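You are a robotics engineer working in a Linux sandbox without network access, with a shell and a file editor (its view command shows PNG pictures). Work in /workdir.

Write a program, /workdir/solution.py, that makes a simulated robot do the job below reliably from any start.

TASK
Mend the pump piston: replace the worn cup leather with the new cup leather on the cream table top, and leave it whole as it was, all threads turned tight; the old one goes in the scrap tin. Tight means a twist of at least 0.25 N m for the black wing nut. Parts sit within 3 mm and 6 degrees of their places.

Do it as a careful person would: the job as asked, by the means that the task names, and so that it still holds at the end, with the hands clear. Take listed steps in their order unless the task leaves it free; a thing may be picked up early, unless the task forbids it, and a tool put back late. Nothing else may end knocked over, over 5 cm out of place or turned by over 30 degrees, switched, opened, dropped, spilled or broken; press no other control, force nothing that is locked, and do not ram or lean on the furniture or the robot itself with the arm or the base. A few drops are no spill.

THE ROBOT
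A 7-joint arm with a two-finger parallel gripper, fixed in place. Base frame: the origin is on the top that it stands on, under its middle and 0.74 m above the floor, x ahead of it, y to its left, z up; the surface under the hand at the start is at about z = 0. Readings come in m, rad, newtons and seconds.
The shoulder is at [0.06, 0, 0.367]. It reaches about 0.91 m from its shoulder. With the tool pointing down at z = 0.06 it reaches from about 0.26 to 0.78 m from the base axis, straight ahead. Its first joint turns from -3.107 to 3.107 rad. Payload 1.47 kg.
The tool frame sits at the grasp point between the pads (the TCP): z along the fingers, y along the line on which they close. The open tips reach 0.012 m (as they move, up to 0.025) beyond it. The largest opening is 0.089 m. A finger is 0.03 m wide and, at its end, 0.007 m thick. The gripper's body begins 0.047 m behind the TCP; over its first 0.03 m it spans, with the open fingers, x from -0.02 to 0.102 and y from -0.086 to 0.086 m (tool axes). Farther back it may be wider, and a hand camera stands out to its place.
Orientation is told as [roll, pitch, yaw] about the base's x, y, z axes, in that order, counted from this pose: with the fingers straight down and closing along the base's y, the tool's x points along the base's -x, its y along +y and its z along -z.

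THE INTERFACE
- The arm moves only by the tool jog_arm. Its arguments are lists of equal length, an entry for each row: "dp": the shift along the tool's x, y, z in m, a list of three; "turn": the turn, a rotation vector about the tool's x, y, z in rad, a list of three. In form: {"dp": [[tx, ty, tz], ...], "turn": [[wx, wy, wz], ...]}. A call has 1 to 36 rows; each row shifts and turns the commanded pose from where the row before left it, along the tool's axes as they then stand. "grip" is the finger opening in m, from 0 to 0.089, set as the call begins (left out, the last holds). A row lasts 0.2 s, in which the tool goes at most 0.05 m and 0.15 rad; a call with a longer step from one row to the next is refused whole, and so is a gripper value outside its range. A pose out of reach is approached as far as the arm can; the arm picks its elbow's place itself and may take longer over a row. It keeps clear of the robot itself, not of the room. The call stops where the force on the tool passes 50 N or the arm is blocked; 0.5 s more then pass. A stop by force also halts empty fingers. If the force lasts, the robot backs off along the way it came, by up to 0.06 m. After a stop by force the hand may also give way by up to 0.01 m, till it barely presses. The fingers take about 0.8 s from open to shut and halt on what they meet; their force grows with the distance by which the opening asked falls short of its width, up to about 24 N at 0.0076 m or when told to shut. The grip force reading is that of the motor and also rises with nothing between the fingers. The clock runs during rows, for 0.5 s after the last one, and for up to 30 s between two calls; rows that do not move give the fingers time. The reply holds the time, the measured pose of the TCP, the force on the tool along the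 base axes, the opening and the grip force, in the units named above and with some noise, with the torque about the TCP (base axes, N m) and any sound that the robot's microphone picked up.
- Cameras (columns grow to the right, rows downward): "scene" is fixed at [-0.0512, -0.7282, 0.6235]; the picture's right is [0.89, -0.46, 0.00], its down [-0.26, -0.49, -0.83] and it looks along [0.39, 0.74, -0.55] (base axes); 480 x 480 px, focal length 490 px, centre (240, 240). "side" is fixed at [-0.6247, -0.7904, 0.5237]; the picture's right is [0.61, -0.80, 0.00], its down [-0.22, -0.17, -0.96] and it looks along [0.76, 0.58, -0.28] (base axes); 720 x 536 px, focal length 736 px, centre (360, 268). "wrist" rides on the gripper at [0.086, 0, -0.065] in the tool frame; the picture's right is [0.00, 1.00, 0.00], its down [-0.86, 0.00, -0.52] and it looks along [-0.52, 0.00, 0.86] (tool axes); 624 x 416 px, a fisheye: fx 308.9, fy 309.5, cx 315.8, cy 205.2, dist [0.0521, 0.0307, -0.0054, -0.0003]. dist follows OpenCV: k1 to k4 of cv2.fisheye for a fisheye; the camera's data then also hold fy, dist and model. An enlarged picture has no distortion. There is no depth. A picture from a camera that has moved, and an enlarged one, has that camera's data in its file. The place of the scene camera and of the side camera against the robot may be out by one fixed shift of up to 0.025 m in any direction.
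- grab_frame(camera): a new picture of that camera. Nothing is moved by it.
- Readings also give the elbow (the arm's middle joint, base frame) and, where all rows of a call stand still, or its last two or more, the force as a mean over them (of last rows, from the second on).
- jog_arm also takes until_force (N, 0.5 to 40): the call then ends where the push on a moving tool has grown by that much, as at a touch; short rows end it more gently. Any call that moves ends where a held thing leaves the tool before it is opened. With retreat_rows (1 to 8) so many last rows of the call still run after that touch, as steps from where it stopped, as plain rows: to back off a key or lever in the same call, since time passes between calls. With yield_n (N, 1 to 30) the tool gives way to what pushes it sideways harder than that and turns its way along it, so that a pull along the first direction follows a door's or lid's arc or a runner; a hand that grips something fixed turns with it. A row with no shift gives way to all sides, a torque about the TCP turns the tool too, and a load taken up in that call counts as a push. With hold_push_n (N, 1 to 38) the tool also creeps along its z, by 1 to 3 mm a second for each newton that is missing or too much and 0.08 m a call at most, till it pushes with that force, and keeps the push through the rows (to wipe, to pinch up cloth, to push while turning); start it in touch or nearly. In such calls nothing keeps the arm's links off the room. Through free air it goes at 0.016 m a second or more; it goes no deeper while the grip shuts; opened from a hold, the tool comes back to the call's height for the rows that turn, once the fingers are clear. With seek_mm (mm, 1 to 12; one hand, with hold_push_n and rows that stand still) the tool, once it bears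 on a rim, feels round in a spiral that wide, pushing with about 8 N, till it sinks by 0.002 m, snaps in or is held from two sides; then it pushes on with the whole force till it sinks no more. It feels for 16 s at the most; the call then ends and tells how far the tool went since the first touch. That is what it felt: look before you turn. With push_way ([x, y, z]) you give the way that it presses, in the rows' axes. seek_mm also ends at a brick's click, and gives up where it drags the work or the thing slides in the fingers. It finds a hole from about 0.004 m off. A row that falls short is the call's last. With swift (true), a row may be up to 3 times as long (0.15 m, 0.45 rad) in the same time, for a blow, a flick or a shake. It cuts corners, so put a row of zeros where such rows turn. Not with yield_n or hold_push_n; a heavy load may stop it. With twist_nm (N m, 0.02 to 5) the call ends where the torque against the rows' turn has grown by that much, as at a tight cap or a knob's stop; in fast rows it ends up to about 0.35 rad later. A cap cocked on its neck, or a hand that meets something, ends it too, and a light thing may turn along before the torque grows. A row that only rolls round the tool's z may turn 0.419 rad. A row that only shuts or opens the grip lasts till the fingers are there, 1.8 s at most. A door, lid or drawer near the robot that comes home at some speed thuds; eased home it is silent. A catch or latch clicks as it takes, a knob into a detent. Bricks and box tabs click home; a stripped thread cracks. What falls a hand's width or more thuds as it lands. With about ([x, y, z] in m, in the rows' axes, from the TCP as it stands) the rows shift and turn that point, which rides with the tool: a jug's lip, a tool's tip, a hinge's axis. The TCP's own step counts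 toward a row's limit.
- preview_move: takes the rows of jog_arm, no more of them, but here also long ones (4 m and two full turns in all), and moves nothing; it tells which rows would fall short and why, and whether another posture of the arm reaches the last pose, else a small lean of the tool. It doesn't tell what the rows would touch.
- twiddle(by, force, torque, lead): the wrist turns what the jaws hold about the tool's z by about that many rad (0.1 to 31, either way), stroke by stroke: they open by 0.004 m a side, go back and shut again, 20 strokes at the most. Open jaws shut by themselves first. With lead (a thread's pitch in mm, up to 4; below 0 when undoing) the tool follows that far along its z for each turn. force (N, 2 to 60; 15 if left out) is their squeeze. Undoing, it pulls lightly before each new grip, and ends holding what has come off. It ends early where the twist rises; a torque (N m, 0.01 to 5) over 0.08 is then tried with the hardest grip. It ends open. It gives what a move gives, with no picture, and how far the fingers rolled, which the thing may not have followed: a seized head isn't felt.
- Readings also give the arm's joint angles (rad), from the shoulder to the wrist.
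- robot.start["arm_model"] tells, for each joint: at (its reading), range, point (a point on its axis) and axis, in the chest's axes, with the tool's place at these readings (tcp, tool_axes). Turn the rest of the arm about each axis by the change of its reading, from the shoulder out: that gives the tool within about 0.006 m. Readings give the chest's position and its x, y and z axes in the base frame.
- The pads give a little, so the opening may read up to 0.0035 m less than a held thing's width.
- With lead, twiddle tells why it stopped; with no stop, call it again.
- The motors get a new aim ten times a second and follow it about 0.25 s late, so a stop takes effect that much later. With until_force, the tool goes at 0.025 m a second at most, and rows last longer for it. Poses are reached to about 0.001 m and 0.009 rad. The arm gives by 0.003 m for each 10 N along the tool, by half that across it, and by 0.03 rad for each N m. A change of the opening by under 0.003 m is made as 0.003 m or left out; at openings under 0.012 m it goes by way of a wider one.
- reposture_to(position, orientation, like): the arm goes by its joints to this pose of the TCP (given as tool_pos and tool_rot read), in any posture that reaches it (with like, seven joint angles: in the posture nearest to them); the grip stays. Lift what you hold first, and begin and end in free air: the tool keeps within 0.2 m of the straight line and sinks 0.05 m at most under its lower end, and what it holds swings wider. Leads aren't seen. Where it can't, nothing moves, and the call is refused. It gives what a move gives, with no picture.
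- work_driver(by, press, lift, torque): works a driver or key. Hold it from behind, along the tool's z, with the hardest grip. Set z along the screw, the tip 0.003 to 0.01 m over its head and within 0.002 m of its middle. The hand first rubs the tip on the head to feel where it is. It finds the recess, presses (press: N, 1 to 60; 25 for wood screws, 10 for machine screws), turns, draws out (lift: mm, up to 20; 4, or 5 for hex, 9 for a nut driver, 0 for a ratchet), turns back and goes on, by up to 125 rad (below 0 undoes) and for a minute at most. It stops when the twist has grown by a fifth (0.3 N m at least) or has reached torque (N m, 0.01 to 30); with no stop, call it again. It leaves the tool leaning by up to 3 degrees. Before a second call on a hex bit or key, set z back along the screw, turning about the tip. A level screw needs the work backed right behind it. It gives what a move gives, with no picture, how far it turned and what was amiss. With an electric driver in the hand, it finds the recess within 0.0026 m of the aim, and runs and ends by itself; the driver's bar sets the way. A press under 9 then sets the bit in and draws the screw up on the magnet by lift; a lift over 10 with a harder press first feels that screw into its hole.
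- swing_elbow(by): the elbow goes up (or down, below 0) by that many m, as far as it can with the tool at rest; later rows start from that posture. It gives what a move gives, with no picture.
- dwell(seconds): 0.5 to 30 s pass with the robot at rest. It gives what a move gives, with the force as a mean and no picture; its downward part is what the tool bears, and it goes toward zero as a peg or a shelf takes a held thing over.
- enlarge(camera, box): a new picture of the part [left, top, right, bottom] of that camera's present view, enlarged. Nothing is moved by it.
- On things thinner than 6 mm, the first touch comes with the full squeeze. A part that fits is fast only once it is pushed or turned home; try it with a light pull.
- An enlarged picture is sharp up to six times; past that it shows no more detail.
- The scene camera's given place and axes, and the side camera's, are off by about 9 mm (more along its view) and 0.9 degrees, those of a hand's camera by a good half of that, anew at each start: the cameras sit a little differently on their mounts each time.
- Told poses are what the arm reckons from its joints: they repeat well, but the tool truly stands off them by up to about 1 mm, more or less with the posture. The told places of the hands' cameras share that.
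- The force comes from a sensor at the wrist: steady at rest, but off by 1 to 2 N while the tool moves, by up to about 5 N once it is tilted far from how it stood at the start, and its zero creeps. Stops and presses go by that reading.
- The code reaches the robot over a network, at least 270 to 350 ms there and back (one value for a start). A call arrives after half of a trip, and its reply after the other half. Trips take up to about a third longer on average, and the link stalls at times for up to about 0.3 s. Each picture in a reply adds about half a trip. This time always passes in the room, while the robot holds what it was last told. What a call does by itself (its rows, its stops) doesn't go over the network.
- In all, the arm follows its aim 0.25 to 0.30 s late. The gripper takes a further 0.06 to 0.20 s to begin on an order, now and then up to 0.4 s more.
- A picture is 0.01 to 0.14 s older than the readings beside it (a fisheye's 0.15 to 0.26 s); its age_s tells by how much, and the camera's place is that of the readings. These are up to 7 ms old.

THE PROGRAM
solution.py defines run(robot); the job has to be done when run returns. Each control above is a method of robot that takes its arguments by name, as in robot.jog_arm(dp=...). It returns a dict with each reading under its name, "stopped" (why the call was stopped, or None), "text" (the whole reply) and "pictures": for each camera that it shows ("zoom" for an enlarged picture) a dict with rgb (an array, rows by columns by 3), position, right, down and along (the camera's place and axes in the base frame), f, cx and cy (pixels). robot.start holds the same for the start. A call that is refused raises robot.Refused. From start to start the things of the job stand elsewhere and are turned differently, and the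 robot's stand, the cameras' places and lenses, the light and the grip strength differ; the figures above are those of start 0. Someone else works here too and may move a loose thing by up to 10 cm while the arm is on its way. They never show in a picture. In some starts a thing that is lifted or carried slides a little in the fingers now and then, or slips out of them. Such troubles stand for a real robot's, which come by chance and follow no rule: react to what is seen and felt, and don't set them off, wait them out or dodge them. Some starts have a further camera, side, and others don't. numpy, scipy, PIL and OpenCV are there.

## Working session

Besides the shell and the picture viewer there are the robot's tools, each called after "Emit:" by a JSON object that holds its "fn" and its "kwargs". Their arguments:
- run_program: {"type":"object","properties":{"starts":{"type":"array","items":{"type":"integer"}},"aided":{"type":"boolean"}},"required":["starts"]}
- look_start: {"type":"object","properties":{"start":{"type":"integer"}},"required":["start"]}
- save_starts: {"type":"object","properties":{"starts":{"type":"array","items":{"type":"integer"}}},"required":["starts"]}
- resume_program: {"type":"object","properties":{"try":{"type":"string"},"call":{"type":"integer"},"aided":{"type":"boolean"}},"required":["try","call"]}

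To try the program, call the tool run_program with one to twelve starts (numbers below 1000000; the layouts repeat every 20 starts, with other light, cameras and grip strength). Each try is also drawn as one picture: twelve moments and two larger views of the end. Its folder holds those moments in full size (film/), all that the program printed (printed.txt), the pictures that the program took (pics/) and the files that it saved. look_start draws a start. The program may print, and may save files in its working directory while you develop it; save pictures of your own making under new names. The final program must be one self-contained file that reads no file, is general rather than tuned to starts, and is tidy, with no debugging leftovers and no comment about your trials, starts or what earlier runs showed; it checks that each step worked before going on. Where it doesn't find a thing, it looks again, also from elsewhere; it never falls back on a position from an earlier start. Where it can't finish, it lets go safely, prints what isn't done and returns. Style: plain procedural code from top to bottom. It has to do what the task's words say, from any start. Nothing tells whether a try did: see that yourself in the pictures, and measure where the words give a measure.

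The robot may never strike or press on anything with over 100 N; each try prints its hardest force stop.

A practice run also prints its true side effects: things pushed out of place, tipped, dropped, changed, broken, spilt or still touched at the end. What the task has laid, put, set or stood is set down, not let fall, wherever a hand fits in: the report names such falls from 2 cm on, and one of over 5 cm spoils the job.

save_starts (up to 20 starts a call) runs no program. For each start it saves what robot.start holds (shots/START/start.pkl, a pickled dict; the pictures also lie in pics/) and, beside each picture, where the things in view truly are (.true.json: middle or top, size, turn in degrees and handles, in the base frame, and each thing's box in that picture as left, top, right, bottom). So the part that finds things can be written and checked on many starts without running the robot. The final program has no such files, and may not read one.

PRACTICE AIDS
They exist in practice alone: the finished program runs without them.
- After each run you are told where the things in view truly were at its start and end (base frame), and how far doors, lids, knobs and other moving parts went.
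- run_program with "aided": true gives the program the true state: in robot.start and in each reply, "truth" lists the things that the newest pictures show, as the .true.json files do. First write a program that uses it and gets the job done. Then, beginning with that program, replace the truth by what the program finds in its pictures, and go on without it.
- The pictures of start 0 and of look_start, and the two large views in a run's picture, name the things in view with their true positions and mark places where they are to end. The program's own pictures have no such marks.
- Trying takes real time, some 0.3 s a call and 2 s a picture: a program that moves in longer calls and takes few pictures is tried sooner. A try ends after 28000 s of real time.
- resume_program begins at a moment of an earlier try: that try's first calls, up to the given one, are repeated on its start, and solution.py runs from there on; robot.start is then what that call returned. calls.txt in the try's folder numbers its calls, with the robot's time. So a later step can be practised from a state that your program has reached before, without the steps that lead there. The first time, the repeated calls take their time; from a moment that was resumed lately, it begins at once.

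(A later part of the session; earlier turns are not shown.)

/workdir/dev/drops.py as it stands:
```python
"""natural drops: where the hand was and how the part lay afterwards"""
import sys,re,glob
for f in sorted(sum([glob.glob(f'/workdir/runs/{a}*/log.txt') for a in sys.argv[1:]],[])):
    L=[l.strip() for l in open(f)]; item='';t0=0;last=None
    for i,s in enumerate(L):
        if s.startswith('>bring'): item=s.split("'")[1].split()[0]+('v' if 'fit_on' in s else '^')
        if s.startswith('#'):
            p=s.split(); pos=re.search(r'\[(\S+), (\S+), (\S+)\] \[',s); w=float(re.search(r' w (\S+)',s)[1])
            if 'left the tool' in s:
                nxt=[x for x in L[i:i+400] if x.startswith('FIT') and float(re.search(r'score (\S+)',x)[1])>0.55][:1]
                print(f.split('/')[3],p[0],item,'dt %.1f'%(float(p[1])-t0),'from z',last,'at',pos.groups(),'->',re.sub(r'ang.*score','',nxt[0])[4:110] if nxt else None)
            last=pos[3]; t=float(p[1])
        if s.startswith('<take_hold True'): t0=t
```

```bash
cd /workdir && sed -n 420,800p dev/main.py
```

```text
    masks = dict(table=table, thing=~table, red=scarlet, ground=table | scarlet,
                 solid=~table & (red < 0.45) & ((yellow < 0.5) | (red < 0)),
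                 tan=(red > 0.6) & (yellow > 0.5 * red) & (yellow < 1.7 * red),
                 brass=(yellow > 0.9) & (yellow > 1.7 * red) & (red > -0.1),
                 green=(red < -0.3) & (yellow > -0.8) & (light < -0.2),
                 grey=(yellow < -0.5) & (abs(red) < 0.7),
                 black=~table & (yellow < -0.2) & (abs(red) < 0.9) & (light < -0.35),
                 dark=(light < -0.9) & (red < 1.1) & (yellow < 0.4))
    return {name: cv2.medianBlur(mask.astype(np.float32), 3) for name, mask in masks.items()}


def candidates(pics, pattern, centre, reach, cell=0.004):
    """Places on the table around a centre that look like a colour pattern, the best first."""
    steps = np.arange(-reach, reach, cell)
    grid = centre * FLAT + np.dstack(np.meshgrid(steps, steps, [0.0]))
    scores = []
    for pic in pics:
        masks, score = colours(pic), 1.0
        for colour, z, inner, outer, share in pattern:
            size = int(outer / cell)
            radii = np.hypot(*np.mgrid[-size:size + 1, -size:size + 1]) * cell
            ring = ((radii >= inner) & (radii <= outer)).astype(np.float32)
            shown = cv2.filter2D(sample(masks[colour] * ~st.fingers, pic, grid + z * UP), -1, ring / ring.sum())
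            score = score * (np.minimum(shown / share, 1) + 0.1 * shown) / 1.1
        scores.append(score)
    score = np.max(scores, 0) + 0.3 * np.sum(scores, 0)
    score[(apart(grid, SHOULDER) > 0.85) | (apart(grid, SHOULDER) < 0.16) | (abs(azimuth(grid)) > 2.3)] = 0
    found = []
    while len(found) < 8 and score.max() > 0.35:
        found.append(grid.reshape(-1, 3)[score.argmax()])
        score[apart(grid, found[-1]) < 0.02 + 1.2 * pattern[0][3]] = 0
    return found


def outline(pic, solids):
    """Points on the visible outlines of convex solids, and the doubled direction of their normals in the picture."""
    points, normals, hulls = [], [], []
    for solid in solids:
        pixels = project(pic, solid).astype(np.float32)
        a = cv2.convexHull(pixels, returnPoints=False)[:, 0]
        b = np.roll(a, -1)
        run_up = np.r_[0, np.cumsum(np.linalg.norm(solid[b] - solid[a], axis=1))]
        marks = np.arange(0, run_up[-1], 0.0015)
        k = np.searchsorted(run_up, marks, 'right') - 1
        spots = solid[a[k]] + (solid[b[k]] - solid[a[k]]) * ((marks - run_up[k]) / np.diff(run_up)[k])[:, None]
        seen = np.array([all(cv2.pointPolygonTest(hull, tuple(pixel), True) < -1.5 for hull in hulls)
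                         for pixel in project(pic, spots)])
        twice = 2 * np.arctan2(*(pixels[b[k]] - pixels[a[k]]).T[::-1])
        points.append(spots[seen])
        normals.append(-np.c_[np.cos(twice), np.sin(twice)][seen])
        hulls.append(pixels[a])
    return np.vstack(points), np.vstack(normals)


def edges(pic):
    """The doubled direction of each pixel's gradient; its length is near 1 on a clear edge of any contrast."""
    log = cv2.GaussianBlur(np.log(pic['rgb'].astype(np.float32) + 12), (0, 0), 1.3)
    dy, dx = np.gradient(log, axis=(0, 1))
    power = (dx * dx + dy * dy).sum(2) + 0.035 ** 2
    return np.dstack([(dx * dx - dy * dy).sum(2) / power, 2 * (dx * dy).sum(2) / power])


def fit(pic, thing, axes, guess, spans, pivot=UP, angles=(0.0,)):
    """Fit a thing's outline to a picture: its middle shifted from the guess by up to the span vectors, its axes
    turned about the pivot by about one of the angles. Gives the middle, the angle and the share of the outline
    that lies on edges."""
    if 'edges' not in pic:
        pic['edges'] = edges(pic)
    sharp = pic['edges']
    soft = cv2.GaussianBlur(sharp, (0, 0), 0.0007 * pic['f'] / np.linalg.norm(guess - pic['position']))

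    def placed(place, angle):
        lying = rotation(angle * pivot) @ axes
        solids = thing.views[int((pic['position'] - place) @ lying[:, 2] < 0)]
        return outline(pic, [solid @ lying.T + place for solid in solids])

    def agreement(field, points, normals):
        return (sample(field, pic, points) * normals).sum(-1).mean(-1)

    spans = np.array(spans)
    lengths = np.linalg.norm(spans, axis=1)
    shares = [np.linspace(-1, 1, 2 * int(np.ceil(length / 0.002)) + 1) for length in lengths]
    shifts = np.stack(np.meshgrid(*shares), -1).reshape(-1, len(spans)) @ spans
    trials = []
    for angle in angles:
        points, normals = placed(guess, angle)
        scores = agreement(soft, points[::3] + shifts[:, None], normals[::3])
        trials.append((scores.max(), angle, guess + shifts[scores.argmax()]))
    _, angle, place = max(trials, key=lambda trial: trial[0])

    freedom = np.c_[0.001 * spans / lengths[:, None], np.zeros(len(spans))]
    if len(angles) > 1:
        freedom = np.vstack([freedom, [0, 0, 0, 0.04]])
    simplex = np.vstack([np.zeros(len(freedom)), 0.7 * np.eye(len(freedom))])
    for field in (soft, sharp):
        points, normals = placed(place, angle)

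        def misfit(x):
            change = x @ freedom
            return -agreement(field, (points - place) @ rotation(change[3] * pivot).T + place + change[:3], normals)

        best = minimize(misfit, simplex[0], method='Nelder-Mead',
                        options=dict(initial_simplex=simplex, xatol=0.03, fatol=0.001))
        place, angle = place + best.x @ freedom[:, :3], angle + best.x @ freedom[:, 3]
    return place, angle, -best.fun


def box(level, depth=0.0):
    """Span vectors for a fit."""
    return [vector for vector in np.diag([level, level, depth]) if vector.any()]


# ---------------------------------------------------------------- room for the hand

def survey(radius, azimuths):
    """Pictures from high above all parts of the table."""
    if wound_up():
        take_working_posture(azimuth(st.pos))
    rise(HIGH)
    pics = []
    for side in sorted(azimuths, reverse=bool(azimuth(st.pos) > 0)):
        move(around(side, radius, 0.42), side, 0.55, grip=0.089)
        pics.append(picture())
    return pics


def map_room(pics):
    """Keep, for each survey picture, how far each pixel is from anything solid and from anything but bare table."""
    masks = [colours(pic) for pic in pics]
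    st.fingers = cv2.dilate(np.min([mask['thing'] * (1 - mask['red']) for mask in masks], 0), np.ones((9, 9))) > 0

    def distance(mask):
        blocked = cv2.morphologyEx((mask > 0) * np.uint8(1) * ~st.fingers, cv2.MORPH_OPEN, np.ones((3, 3)))
        return cv2.distanceTransform(1 - blocked, cv2.DIST_L2, 5)

    st.room = [(pic, np.dstack([~st.fingers, distance(mask['solid']), distance(mask['thing'])]).astype(np.float32))
               for pic, mask in zip(pics, masks)]


def seen_clear(points, layer, unseen):
    """The widest clear cone round each point that any survey picture shows."""
    widest, views = 0.0, 0
    for pic, layers in st.room:
        values = sample(layers, pic, points)
        shown = values[..., 0] > 0.99
        cone = values[..., layer] / pic['f'] * np.linalg.norm(points - pic['position'], axis=-1)
        widest, views = np.maximum(widest, cone * shown), views + shown
    return np.where(views < 2, np.maximum(widest, unseen), widest)


def free_space(points):
    """How far points are from anything solid in the survey pictures."""
    return seen_clear(points, 1, 0.08)


def gap_from(side, over):
    """Distance from a solid, given how far points are beside it and over it."""
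    return np.hypot(np.maximum(side, 0), np.maximum(over, 0)) + np.minimum(np.maximum(side, over), 0)


def gap_to(points, place, radius, height):
    """Distance from points to an upright cylinder."""
    return gap_from(apart(points, place) - radius, points[..., 2] - place[2] - height)


def outside_tin(points):
    """Level distance from the tin's wall; below zero inside it."""
    return (abs((points - st.tin.place) @ rotation(st.tin.yaw * UP))[..., :2] - [0.062, 0.052]).max(-1)


def stance(tcp, spheres, item, headings=None, wish=lambda heading, lean: abs(lean), leans=LEANS):
    """The heading and lean that reach a TCP position at an item with room round the hand and go least against a
    wish; and how poor even that choice is."""
    side = azimuth(tcp)
    swings = np.arange(-2.4, 2.41, 0.15) if headings is None else wrap(np.array(headings) - side)
    choices = np.array([(side + swing, lean) for swing in swings for lean in leans])
    axes = np.array([hand_axes(*choice) for choice in choices])
    centres = tcp + spheres[:, :3] @ axes.transpose(0, 2, 1)
    gaps = [free_space(centres), gap_to(centres, SHOULDER, 0.12, 0.1), gap_to(centres, SHOULDER, 0.08, 0.5),
            gap_to(centres, st.rod, 0.012, ROD_TOP), gap_to(centres, st.rod, 0.036, 0.04),
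            gap_from(abs(outside_tin(centres)) - 0.003, centres[..., 2] - st.tin.height)]
    gaps += [gap_to(centres, other.place, other.radius, other.height)
             for other in st.parts if other is not item and other is not st.hand]
    cramp = (np.maximum(1 - (np.min(gaps, 0) - spheres[:, 3]) / 0.025, 0) ** 2).sum(1)
    wrists = tcp - WRIST * axes[:, :, 2]
    stretch = np.hypot(apart(wrists, SHOULDER) - 0.076, wrists[:, 2] - 0.367)
    strain = np.maximum(stretch - 0.632, 0) + 0.3 * np.maximum(0.225 - apart(wrists, SHOULDER), 0)
    swing = abs(choices[:, 0] - side)
    cost = cramp + 2000 * strain + 8 * wish(*choices.T) + 0.1 * swing + 100 * (swing > 2.6)
    return *choices[cost.argmin()], cost.min()


def landing(spot):
    """The stance for setting the held part down on a spot, as upright as the hand allows."""
    level = np.clip(level_lean(), *LEAN_RANGE)
    if level > STEEP:
        spheres = np.vstack([hand_spheres(WIDE), (-0.076, 0, -WRIST, 0.055)])
        return stance(spot + 0.03 * UP, spheres, None, [azimuth(spot)], lambda heading, lean: 0, [level])
    leans = np.unique(np.clip(level + np.array(LEANS), LEAN_RANGE[0], STEEP))
    return stance(spot + 0.03 * UP, hand_spheres(WIDE), None, None, lambda heading, lean: 4 * abs(lean - level), leans)


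def free_spot():
    """A new spot of bare table near the piston where the hand can set its part down and take it up straight."""
    def awkward(spot):
        return int(landing(spot)[2] + stance(spot + 0.03 * UP, hand_spheres(WIDE), None, leans=[0.0])[2])

    radii = np.arange(0.5, 0.68, 0.03) if level_lean() > STEEP else np.arange(0.29, 0.6, 0.02)
    spots = np.array([around(a, r, 0) for a in np.arange(-1.7, 1.5, 0.05) for r in radii])
    taken = [(thing.place, thing.radius + 0.01) for thing in (st.tin, *st.parts)]
    taken += [(st.rod, 0.06)] + [(spot, 0.05) for spot in st.bad_spots]
    room = np.min([seen_clear(spots, 2, 0.0)] + [apart(spots, place) - radius for place, radius in taken], 0)
    worth = np.minimum(room, 0.13 if tilt(st.hand) > 1 else 0.09) - 0.1 * apart(spots, st.rod)
    return min(spots[np.argsort(-worth)[:120:2]], key=awkward)


# ---------------------------------------------------------------- finding things

def calibrate(views):
    """The rod's place and the camera's seat on its mount that explain where the piston showed in each view."""
    def misfit(x):
        errors = [x[2:5] / 0.005, x[5:] / 0.007]
        for pic, shown in views:
            eye, axes = camera(pic, x[2:])
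            error, ray = (np.r_[x[:2], st.piston.height / 2] - eye) @ axes - shown, shown / np.linalg.norm(shown)
            errors.append((error - 0.75 * ray * (error @ ray)) / 0.0002)
        return np.concatenate(errors)

    best = least_squares(misfit, np.r_[st.rod[:2], st.mount], x_scale=0.001, loss='soft_l1').x
    st.rod, st.mount = np.r_[best[:2], 0], best[2:]


def measure_piston(guess):
    """Look at what may be the piston from above and from all round; tell whether it is the piston."""
    st.rod, st.mount, views = guess, np.zeros(6), []
    for swing, z in [(-2.1, HIGH), (-2.1, 0.155), (-0.7, 0.155), (0.7, 0.155), (2.1, 0.155), (0.0, 0.22)]:
        heading = azimuth(st.rod) + swing
        back = 0.04 if z > 0.2 else 0
        move(at_height(st.rod, z) - back * hand_axes(heading)[:, 0], heading, 0.0)
        pic = close_up(st.rod + 0.065 * UP, 0.085)
        spans = box(0.014, 0.012) if views else box(0.024, 0.006)
        angles = st.nut.yaw + np.array([-0.05, 0.05]) if views else np.arange(0, np.pi, 0.2)
        middle, yaw, score = fit(pic, st.piston, np.eye(3), st.rod + st.piston.height / 2 * UP, spans, UP, angles)
        if score > 0.5:
            eye, axes = camera(pic, st.mount)
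            views.append((pic, (middle - eye) @ axes))
            st.nut.yaw = yaw
            calibrate(views)
        elif not views:
            return False
    return len(views) >= 4


def find_everything():
    """Find the piston, the tin and the new leather; look again from farther out if one is missing."""
    pics = []
    for radius, azimuths in SURVEYS:
        pics += survey(radius, azimuths)
        learn_table_colour(pics)
        map_room(pics)
        if st.worn.place is None and any(map(measure_piston, candidates(pics, st.piston.pattern, SHOULDER, 0.86)[:3])):
            for item in (st.nut, st.keeper, st.upper, st.spacer, st.worn):
                item.place = st.rod + item.seat * UP
        if st.worn.place is not None:
            for thing in (st.tin, st.new):
                thing.place = next(iter(sightings(thing, pics, SHOULDER, 0.86)), None)
        missing = [thing.name for thing in (st.tin, *st.parts) if thing.place is None]
        if not missing:
            return locate(st.tin)
    raise Unfinished('not found: ' + ', '.join(missing))


def sightings(thing, pics, centre, reach):
    """Where pictures show something like a thing, apart from the other parts and the fixed things."""
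    spots = candidates(pics, thing.pattern, centre, reach)
    if thing is st.tin or not spots:
        return spots
    others = [st.rod] + [other.place for other in st.parts if other is not thing and other.place is not None]
    return [spot for spot, room in zip(spots, free_space(np.array(spots) + 0.01 * UP))
            if all(apart(spot, other) > 0.025 for other in others) and (room > 0.003 or over_tin(spot))]


def on_rod(item):
    return apart(item.place, st.rod) < 0.005


def over_tin(spot):
    return st.tin.place is not None and outside_tin(spot) < -0.005


def fit_lying(pic, thing, spot, rests):
    """The best fit of a thing that lies near a spot in one of the (tilt, roll) poses: score, place, yaw, pose.
    On the bare table an outline counts only as far as the part's colour fills it."""
    floor = at_height(spot, TIN_FLOOR if thing is not st.tin and over_tin(spot) else 0)
    own = None if thing is st.tin or over_tin(spot) else colours(pic)[thing.colour]
    fits = []
    for angles in rests:
        rest = Rotation.from_euler('XZ', angles).as_matrix()
        level = abs(rest[2, 2]) > 0.999
        yaws = np.arange(0, np.pi if level else 2 * np.pi, 0.11)
        yaws = yaws[:1] if level and thing is not st.nut and thing is not st.tin else yaws
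        lift = (thing.height / 2 if level else half_height(thing, rest)) * UP
        middle, yaw, score = fit(pic, thing, rest, floor + lift, box(0.016), UP, yaws)
        if own is not None:
            inside = middle + 0.75 * thing.views[0][-1] @ (rotation(yaw * UP) @ rest).T
            score *= min(sample(own, pic, inside).mean() / 0.4, 1)
        fits.append((score, middle - lift, yaw, rest))
    return max(fits, key=lambda one: one[0])


def look_at(thing, spot):
    """Look closely for a thing near a spot and note how it lies; tell whether it is there."""
    if apart(spot, st.rod) < 0.005:
        return look_on_rod(thing)
    heading, lean, _ = stance(spot + 0.05 * UP, hand_spheres(WIDE), thing)
    if apart(st.pos, spot) < 0.02 and abs(st.lean - lean) < 0.1:
        heading, lean = st.heading, st.lean
    ray = hand_axes(heading, lean)[:, 2]
    travel(spot * FLAT + ray / ray[2] * (CARRY + 0.04 * (thing is st.tin)), heading, lean)
    pic = close_up(at_height(spot, 0.015), thing.radius + 0.03)
    best = fit_lying(pic, thing, spot, [(0, 0)])
    if thing is not st.tin and (thing.fallen or best[0] < 0.45):
        best = max(best, fit_lying(pic, thing, spot, thing.rests), key=lambda one: one[0])
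        if best[0] < 0.55:
            leaning = fit_lying(pic, thing, spot, [(angle, 0) for angle in np.arange(0.15, 3.1, 0.15)])
            best = leaning if leaning[0] > 0.55 else best
    if best[0] < 0.45:
        return False
    thing.place, thing.yaw, thing.rest = best[1:]
    return True


def look_on_rod(item):
    """Look for a part on the rod and note its height; tell whether it is there."""
    travel(at_height(st.rod, CARRY), st.heading if apart(st.pos, st.rod) < 0.02 else azimuth(st.rod) - np.pi / 2)
    guess = st.rod + (item.seat + ROD_TOP + item.height) / 2 * UP
    middle, yaw, score = fit(close_up(guess, 0.058), item, np.eye(3), guess, box(0.001, (ROD_TOP - item.seat) / 2),
                             UP, np.arange(0, np.pi, 0.1) if item is st.nut else (0.0,))
    if score < 0.45 or middle[2] - item.height / 2 < item.seat - 0.004:
        return False
    item.place, item.yaw, item.rest = at_height(st.rod, middle[2] - item.height / 2), yaw, np.eye(3)
    return True


def locate(thing):
    """Find a thing anew: where it last was, then round about there, then on the rod and on the whole table."""
    last, tried = thing.place, []

    def among(spots):
        for spot in sorted(spots[:4], key=lambda spot: apart(spot, last)):
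            if sum(apart(spot, other) < 0.012 for other in tried) < 2:
                tried.append(spot)
                if look_at(thing, spot):
                    return True
        return False

    if look_at(thing, last):
        return
    side = azimuth(last)
    travel(around(side, np.clip(apart(last, SHOULDER), 0.39, 0.6), HIGH), side, 0.3, grip=0.089)
    if among(sightings(thing, [picture()], last, 0.25)) or thing is not st.tin and look_on_rod(thing):
        return
    for radius, azimuths in SURVEYS:
        if among(sightings(thing, survey(radius, azimuths), SHOULDER, 0.86)):
            return
    raise Unfinished(f'the {thing.name} was not found')


# ---------------------------------------------------------------- taking and setting down

def holding():
    """Tell whether the part is still between the fingers; if not, note where it left them."""
    item = st.hand
    if item is not None and st.opening < st.grip_width - 0.008:
        item.place, item.fallen, st.hand = at_height(st.pos, 0), True, None
        set_grip(WIDE)
    return st.hand is not None


def proper_grip(item, heading):
    """Tell whether fingers with this heading would hold a part upright and by its round body."""
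```

```bash
cd /workdir && sed -n 800,1160p dev/main.py
```

```text
    """Tell whether fingers with this heading would hold a part upright and by its round body."""
    return tilt(item) < 0.1 and (item is not st.nut or abs(np.sin(heading - item.yaw)) < 0.7)


def span(item, heading):
    """A part's width between fingers with this heading."""
    if proper_grip(item, heading):
        return item.width
    return np.ptp(np.vstack(item.views[0]) @ item.rest.T @ hand_axes(heading - item.yaw)[:, 1])


def take_hold(item):
    """Note how a part sits in the fingers that have shut on it; tell whether they did."""
    if not -0.009 < st.opening - span(item, st.heading) < 0.003:
        return False
    axes = rotation(item.yaw * UP) @ item.rest
    st.hand, st.grip_width, item.fallen = item, st.opening, not proper_grip(item, st.heading)
    st.grip_middle = (item.place + half_height(item, axes) * UP - st.pos) @ st.axes
    st.grip_axes = st.axes.T @ axes
    return True


def let_go():
    """Open the fingers and lift them clear."""
    st.hand = None
    set_grip(min(st.opening + 0.021, WIDE))
    rise()


def tips_depth(opening, lean):
    """How far the fingers' lowest corner is under the TCP."""
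    return tips_beyond(opening) * np.cos(lean) + 0.015 * abs(np.sin(lean))


def grip_pose(item, heading, lean):
    """The TCP position at which the pads' ends take a part."""
    axes = hand_axes(heading, lean)
    if tilt(item) < 0.1:
        pads = item.place + (item.tips + 0.004 + 0.008 * abs(np.sin(lean))) * UP
        return pads - (tips_beyond(item.held) - 0.004) * axes[:, 2]
    # A tumbled part is taken near the pads' corner that is lowest when the part is lowest.
    lift, width = half_height(item, item.rest), span(item, heading) - 0.002
    tcp = item.place + lift * UP - axes @ [0.006 if lift < 0.016 else -0.006, 0, tips_beyond(width) - 0.008]
    return at_height(tcp, max(tcp[2], item.place[2] + 0.0015 + tips_depth(width, lean)))


def grip_stance(item, shun):
    """How to take a part from the table, shunning headings that failed. The nut is taken by its hub, and a
    tumbled part so that leaning the hand will right it; where there is no room for that, it is taken crosswise,
    to be carried into the open first."""
    def shunned(heading):
        return sum(0.6 * (abs(wrap(heading - other, np.pi)) < 0.4) for other in shun)

    def righting(heading, lean):
        forward = (tilt(item) > 3.1) | (np.sin(item.yaw - heading) > 0)
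        turn = np.where(forward, LEAN_RANGE[1] - lean, lean - LEAN_RANGE[0])
        return shunned(heading) + abs(lean) + 4 * np.maximum(min(tilt(item) - 0.3, np.ptp(LEAN_RANGE)) - turn, 0)

    def crosswise(heading, lean):
        return shunned(heading) + 2 * abs(lean) + (0.3 if tilt(item) < 0.1 else 0.8)

    def best(heading, wish):
        headings = None if heading is None else [heading, heading + np.pi]
        return stance(grip_pose(item, heading or 0, 0), hand_spheres(span(item, heading or 0) + 0.016), item,
                      headings, wish)

    if item is not st.nut and not 0.1 < tilt(item) < 3.1:
        return best(None, righting)
    usual, other = (-HUB_FLAT, np.pi / 2) if tilt(item) < 0.1 else (np.pi / 2, 0)
    return min(best(item.yaw + usual, righting), best(item.yaw + other, crosswise), key=lambda choice: choice[2])


def pick_up(item, shun):
    """Shut the fingers on a part where it lies; tell whether they hold it."""
    heading, lean, awkward = (azimuth(st.rod) - np.pi / 2, 0.0, 0) if on_rod(item) else grip_stance(item, shun)
    shun.append(heading)
    goal = grip_pose(item, heading, lean)
    if not travel(at_height(goal, CARRY), heading, lean, grip=span(item, heading) + 0.016):
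        return False
    if awkward < 1:
        move(at_height(goal, min(goal[2] + 0.035, CARRY)), heading, lean)
    feel_to(goal, heading, lean)
    miss = np.linalg.norm(st.pos - goal)
    if miss > (0.012 if item.fallen or tilt(item) > 0.1 else 0.003):
        return False
    if miss < 0.003:
        settle(goal, heading, lean)
    set_grip(0.0)
    return take_hold(item)


def check_grip():
    """See how the part now sits in the fingers; tell whether it was made out."""
    item, across = st.hand, st.axes[:, 1]
    pinch = np.eye(3) - np.outer(across, across) * max(1 - st.opening / item.width, 0)
    middle = st.pos + st.axes @ st.grip_middle
    middle, pitch, score = fit(close_up(middle, 0.052), item, pinch @ st.axes @ st.grip_axes, middle,
                               st.axes.T * [[0.014], [0.001], [0.012]], across, np.arange(-0.6, 0.61, 0.1))
    if score < 0.3:
        return False
    st.grip_middle, st.grip_axes = (middle - st.pos) @ st.axes, rotation([0, pitch, 0]) @ st.grip_axes
    return True


def level_lean():
    """The lean at which the held part is upright; one that is upside down is turned by leaning forward."""
    x, y, z = st.grip_axes[:, 2]
    return 0.0 if abs(y) > 0.7 else wrap(np.arctan2(x, -z) - 1) + 1


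def foot_offset(axes):
    """From the TCP to the held part's foot, with the hand along these axes."""
    return axes @ st.grip_middle - half_height(st.hand, axes @ st.grip_axes) * UP


def foot_height():
    return st.pos[2] + foot_offset(st.axes)[2]


def set_down(spot):
    """Carry the held part to a spot and lower it till it touches; tell whether it was set down there."""
    item = st.hand
    heading, lean, _ = landing(spot)
    goal = spot - foot_offset(hand_axes(heading, lean))
    goal[2] = max(goal[2], spot[2] + tips_depth(st.opening, lean))
    touched = (travel(at_height(goal, CARRY), heading, lean) and move(goal + 0.045 * UP, heading, lean)
               and feel_to(goal - 0.012 * UP, heading, lean))
    if not holding():
        return False
    if not touched or st.pos[2] > goal[2] + 0.011:
        st.bad_spots.append(spot)
        rise()
        return False
    item.place = spot
    let_go()
    return True


def park():
    """Stand the held part on a free spot of the table."""
    for _ in range(4):
        if set_down(free_spot()):
            return True
        if not holding():
            return False
    raise Unfinished(f'there was no free spot for the {st.hand.name}')


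def put_in_tin():
    """Set the held part down in the tin, if the tin is still where it was."""
    return look_at(st.tin, st.tin.place) and holding() and set_down(at_height(st.tin.place, TIN_FLOOR))


def slide_onto_rod(seat, heading):
    """Thread the held part on the rod, down to a seat; tell whether it got there."""
    item = st.hand
    if not (travel(at_height(st.rod, CARRY), heading) and holding() and check_grip()):
        return False
    lean, usual = level_lean(), tips_beyond(item.held) + item.tips - item.height / 2
    if abs(lean) > 0.2 or abs(st.grip_middle[0]) > 0.008 or abs(st.grip_middle[2] - usual) > 0.005:
        return False
    over = st.rod + (ROD_TOP + 0.005) * UP - foot_offset(hand_axes(heading, lean))
    move(over, heading, lean)
    settle(over, heading, lean)
    if np.linalg.norm(st.pos - over) > 0.004:
        return False
    note_idle()
    for _ in range(3):
        feel_to(st.pos + (seat - 0.004 - foot_height()) * UP)
        if not holding() or foot_height() < seat + (0.0015 if item is st.nut else 0.0025):
            break
        jog([REST] * 3, hold_push_n=7, seek_mm=4, push_way=(-st.axes[2]).tolist())
    if not holding():
        return False
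    item.place = at_height(st.rod, foot_height())
    return item.place[2] < seat + (0.0027 if item is st.nut else 0.008)


# ---------------------------------------------------------------- the wing nut

def stroke(angle, count):
    """Rows that turn the nut (anticlockwise from above is positive) and follow its thread."""
    return [[0, 0, -HALF_PITCH * angle / np.pi / count, 0, 0, -angle / count]] * count


def note_idle():
    """Take the present force and torque as those of no load."""
    st.idle_force, st.idle_twist = st.reply.get('mean force', st.reply['force'])[2], st.reply['ft_torque'][2]


def nut_lifts():
    """Pull lightly on the held nut; tell whether it comes up, or else ease off again."""
    low = st.pos[2]
    for _ in range(5):
        jog([[0, 0, -0.003, 0, 0, 0]] + [REST] * 3)
        if st.reply.get('mean force', st.reply['force'])[2] < st.idle_force - 3:
            jog([[0, 0, 0.002, 0, 0, 0]])
            return False
        if st.pos[2] > low + 0.004:
            break
    return True


def reach_for_nut(heading):
    """Open the fingers, roll round the nut to a heading and centre on it."""
    angle = heading - st.heading
    goal = grip_pose(st.nut, heading, 0.0)
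    jog([REST] + [[0, 0, 0, 0, 0, -angle / 9]] * 9, grip=WIDE)
    move(goal, heading, 0.0)
    settle(goal, heading, 0.0)
    note_idle()


def unscrew():
    """Turn the nut off the rod in half turns; tell whether it ended up in the fingers."""
    nut, side = st.nut, azimuth(st.rod)
    end = side + np.pi / 2
    heading = side - 0.6 + wrap(nut.yaw + HUB_FLAT - side + 0.6, np.pi)
    if not travel(at_height(st.rod, CARRY), heading, grip=WIDE) or feel_to(grip_pose(nut, heading, 0.0), heading, 0.0):
        return False
    for _ in range(24):
        reach_for_nut(heading)
        ran = jog([REST] + stroke(end - heading, 10), grip=0.0)
        nut.place, nut.yaw = nut.place + HALF_PITCH * (end - heading) / np.pi * UP, end - HUB_FLAT
        if not ran or not take_hold(nut):
            return False
        if nut_lifts():
            return True
        st.hand, heading = None, end - np.pi
    raise Unfinished('the wing nut did not come off')


def start_thread(first, last):
    """Press the held nut on the rod and turn it from one heading to another; tell whether its thread has taken."""
    for _ in range(3):
        if not slide_onto_rod(THREAD_START, first):
            return False
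        down, angle = -st.axes[2], st.heading - last
        jog([[0, 0, 0, *(down * angle / 26)]] * 26, hold_push_n=5, push_way=down.tolist(),
            about=((at_height(st.rod, st.pos[2]) - st.pos) @ st.axes).tolist())
        if not nut_lifts():
            return True
    return False


def screw_on():
    """Put the held nut on the rod and turn it down tight; tell whether it is."""
    nut, side = st.nut, azimuth(st.rod)
    first, last = side + np.pi / 2, side - np.pi / 2
    wings = st.axes @ st.grip_axes[:, 0]
    offset = wrap(np.arctan2(wings[1], wings[0]) - st.heading, np.pi) - HUB_FLAT
    if not start_thread(first - offset, last - offset):
        return False
    st.hand, nut.place = None, at_height(st.rod, THREAD_START)
    set_grip(WIDE)
    move(grip_pose(nut, st.heading, 0.0), lean=0.0)
    for _ in range(20):
        nut.place = at_height(st.rod, max(nut.place[2] - HALF_PITCH, nut.seat))
        reach_for_nut(first)
        ran = jog([REST] + stroke(-np.pi, 9 if nut.place[2] > nut.seat + 0.003 else 18), grip=0.0, twist_nm=0.3)
        if abs(st.opening - nut.held) > 0.004:
            return False
        if not ran:
            return tighten()
    raise Unfinished('the wing nut did not run down its thread')


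def tighten():
    """Turn on in small steps until the twist stays over the mark."""
    firm = 0
    for _ in range(30):
        jog([[0, 0, 0, 0, 0, 0.015 if firm else 0.04]])
        firm = firm + 1 if st.reply['ft_torque'][2] - st.idle_twist > TIGHT else 0
        if firm == 2:
            let_go()
            return True
    return False


def fit_on_rod():
    """Put the held part in its place on the rod; tell whether it got there."""
    item = st.hand
    if item is st.nut:
        return screw_on()
    if not slide_onto_rod(item.seat, azimuth(st.rod) - np.pi / 2):
        return False
    let_go()
    return True


# ---------------------------------------------------------------- the job

def seated(item):
    return on_rod(item) and abs(item.place[2] - item.seat) < 0.003


def parked(item):
    return not on_rod(item) and tilt(item) < 0.1


def in_tin(item):
    return over_tin(item.place)


def bring(item, put, arrived):
    """Take a part from wherever it is and put it somewhere, until a look shows that it has arrived."""
    shun, done = [], False
    for _ in range(14):
        if put is put_in_tin:
            locate(st.tin)
        locate(item)
        if done and arrived(item):
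            return
        taken = unscrew() if item is st.nut and on_rod(item) else pick_up(item, shun)
        if taken:
            shun.clear()
            rise()
        done = holding() and not item.fallen and put()
        if holding():
            rise()
            park()
        elif st.pos[2] < CARRY - 0.005:
            let_go()
    raise Unfinished(f'the {item.name} could not be put in its place')


def stop_safely():
    """Stand down whatever is held and take the hand away."""
    try:
        if holding():
            rise()
            park()
    except (Unfinished, st.robot.Refused):
        feel_to(at_height(st.pos, 0.02))
    set_grip(WIDE)
    rise(HIGH)


def run(robot):
    st.robot, st.hand, st.mount, st.bad_spots, st.explored = robot, None, np.zeros(6), [], NEARBY
    note(robot.start)
    eye, axes = camera(robot.start['pictures']['wrist'], st.mount)
    st.camera_shift, st.camera_axes = (eye - st.pos) @ st.axes, st.axes.T @ axes
    make_things()
    steps = [(item, park, parked, 'taken off') for item in (st.nut, st.keeper, st.upper, st.spacer)]
    steps += [(st.worn, put_in_tin, in_tin, 'put in the scrap tin')]
    steps += [(item, fit_on_rod, seated, 'fitted') for item in (st.new, st.spacer, st.upper, st.keeper)]
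    steps += [(st.nut, fit_on_rod, seated, 'screwed on tight')]
    try:
        take_working_posture(azimuth(st.pos))
        find_everything()
        while steps:
            bring(*steps[0][:3])
            steps.pop(0)
        rise(HIGH)
        print('The piston is mended.')
    except (Unfinished, robot.Refused) as reason:
        stop_safely()
        print(f'Stopped: {reason}. Not done:', '; '.join(f'{step[0].name} {step[3]}' for step in steps))
```

```bash
cd /workdir && ls runs | tail -14; grep -c REFUSED runs/044*/log.txt; grep -n "until_force': 10.*STOP" runs/044*/log.txt | cut -c1-260; python3 dev/drops.py 044 2>&1 | tail -30
```

```text
042_start262
043_start165
044_start265
044_start270
044_start271
044_start272
044_start273
044_start274
044_start277
044_start278
044_start279
044_start280
044_start282
044_start289
runs/044_start265/log.txt:1
runs/044_start270/log.txt:0
runs/044_start271/log.txt:0
runs/044_start272/log.txt:0
runs/044_start273/log.txt:0
runs/044_start274/log.txt:0
runs/044_start277/log.txt:0
runs/044_start278/log.txt:0
runs/044_start279/log.txt:0
runs/044_start280/log.txt:0
runs/044_start282/log.txt:0
runs/044_start289/log.txt:0
044_start271 #180 newv dt 4.0 from z 0.1791 at ('0.2407', '-0.3899', '0.1784') -> #187 [0.1974, -0.3951, 0.0075] tilt 0.00  0.88
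044_start271 #193 newv dt 3.3 from z 0.1795 at ('0.3006', '-0.3902', '0.1805') -> #200 [0.2774, -0.45, 0.0075] tilt 0.00  0.63
044_start273 #201 brassv dt 1.7 from z 0.0364 at ('0.1937', '-0.2995', '0.1802') -> #204 [0.2048, -0.2969, 0.013] tilt 0.00  0.90
044_start279 #160 brass^ dt 9.0 from z 0.1804 at ('0.3889', '0.0331', '0.0813') -> #165 [0.388, 0.0307, 0.013] tilt 0.00  0.91
044_start279 #229 brassv dt 4.1 from z 0.1795 at ('0.3118', '-0.3045', '0.1801') -> #232 [0.321, -0.3152, 0.0253] tilt 1.35  0.60
044_start279 #250 brassv dt 3.4 from z 0.18 at ('0.4195', '0.0238', '0.1797') -> #253 [0.429, 0.0255, 0.013] tilt 0.00  0.88
044_start289 #115 iron^ dt 1.4 from z 0.1095 at ('0.5595', '0.0068', '0.181') -> #118 [0.5578, 0.0069, 0.0855] tilt 0.00  0.82
044_start289 #154 brass^ dt 1.7 from z 0.08 at ('0.5587', '0.0065', '0.1806') -> #157 [0.5581, 0.0077, 0.0562] tilt 0.00  0.82
```

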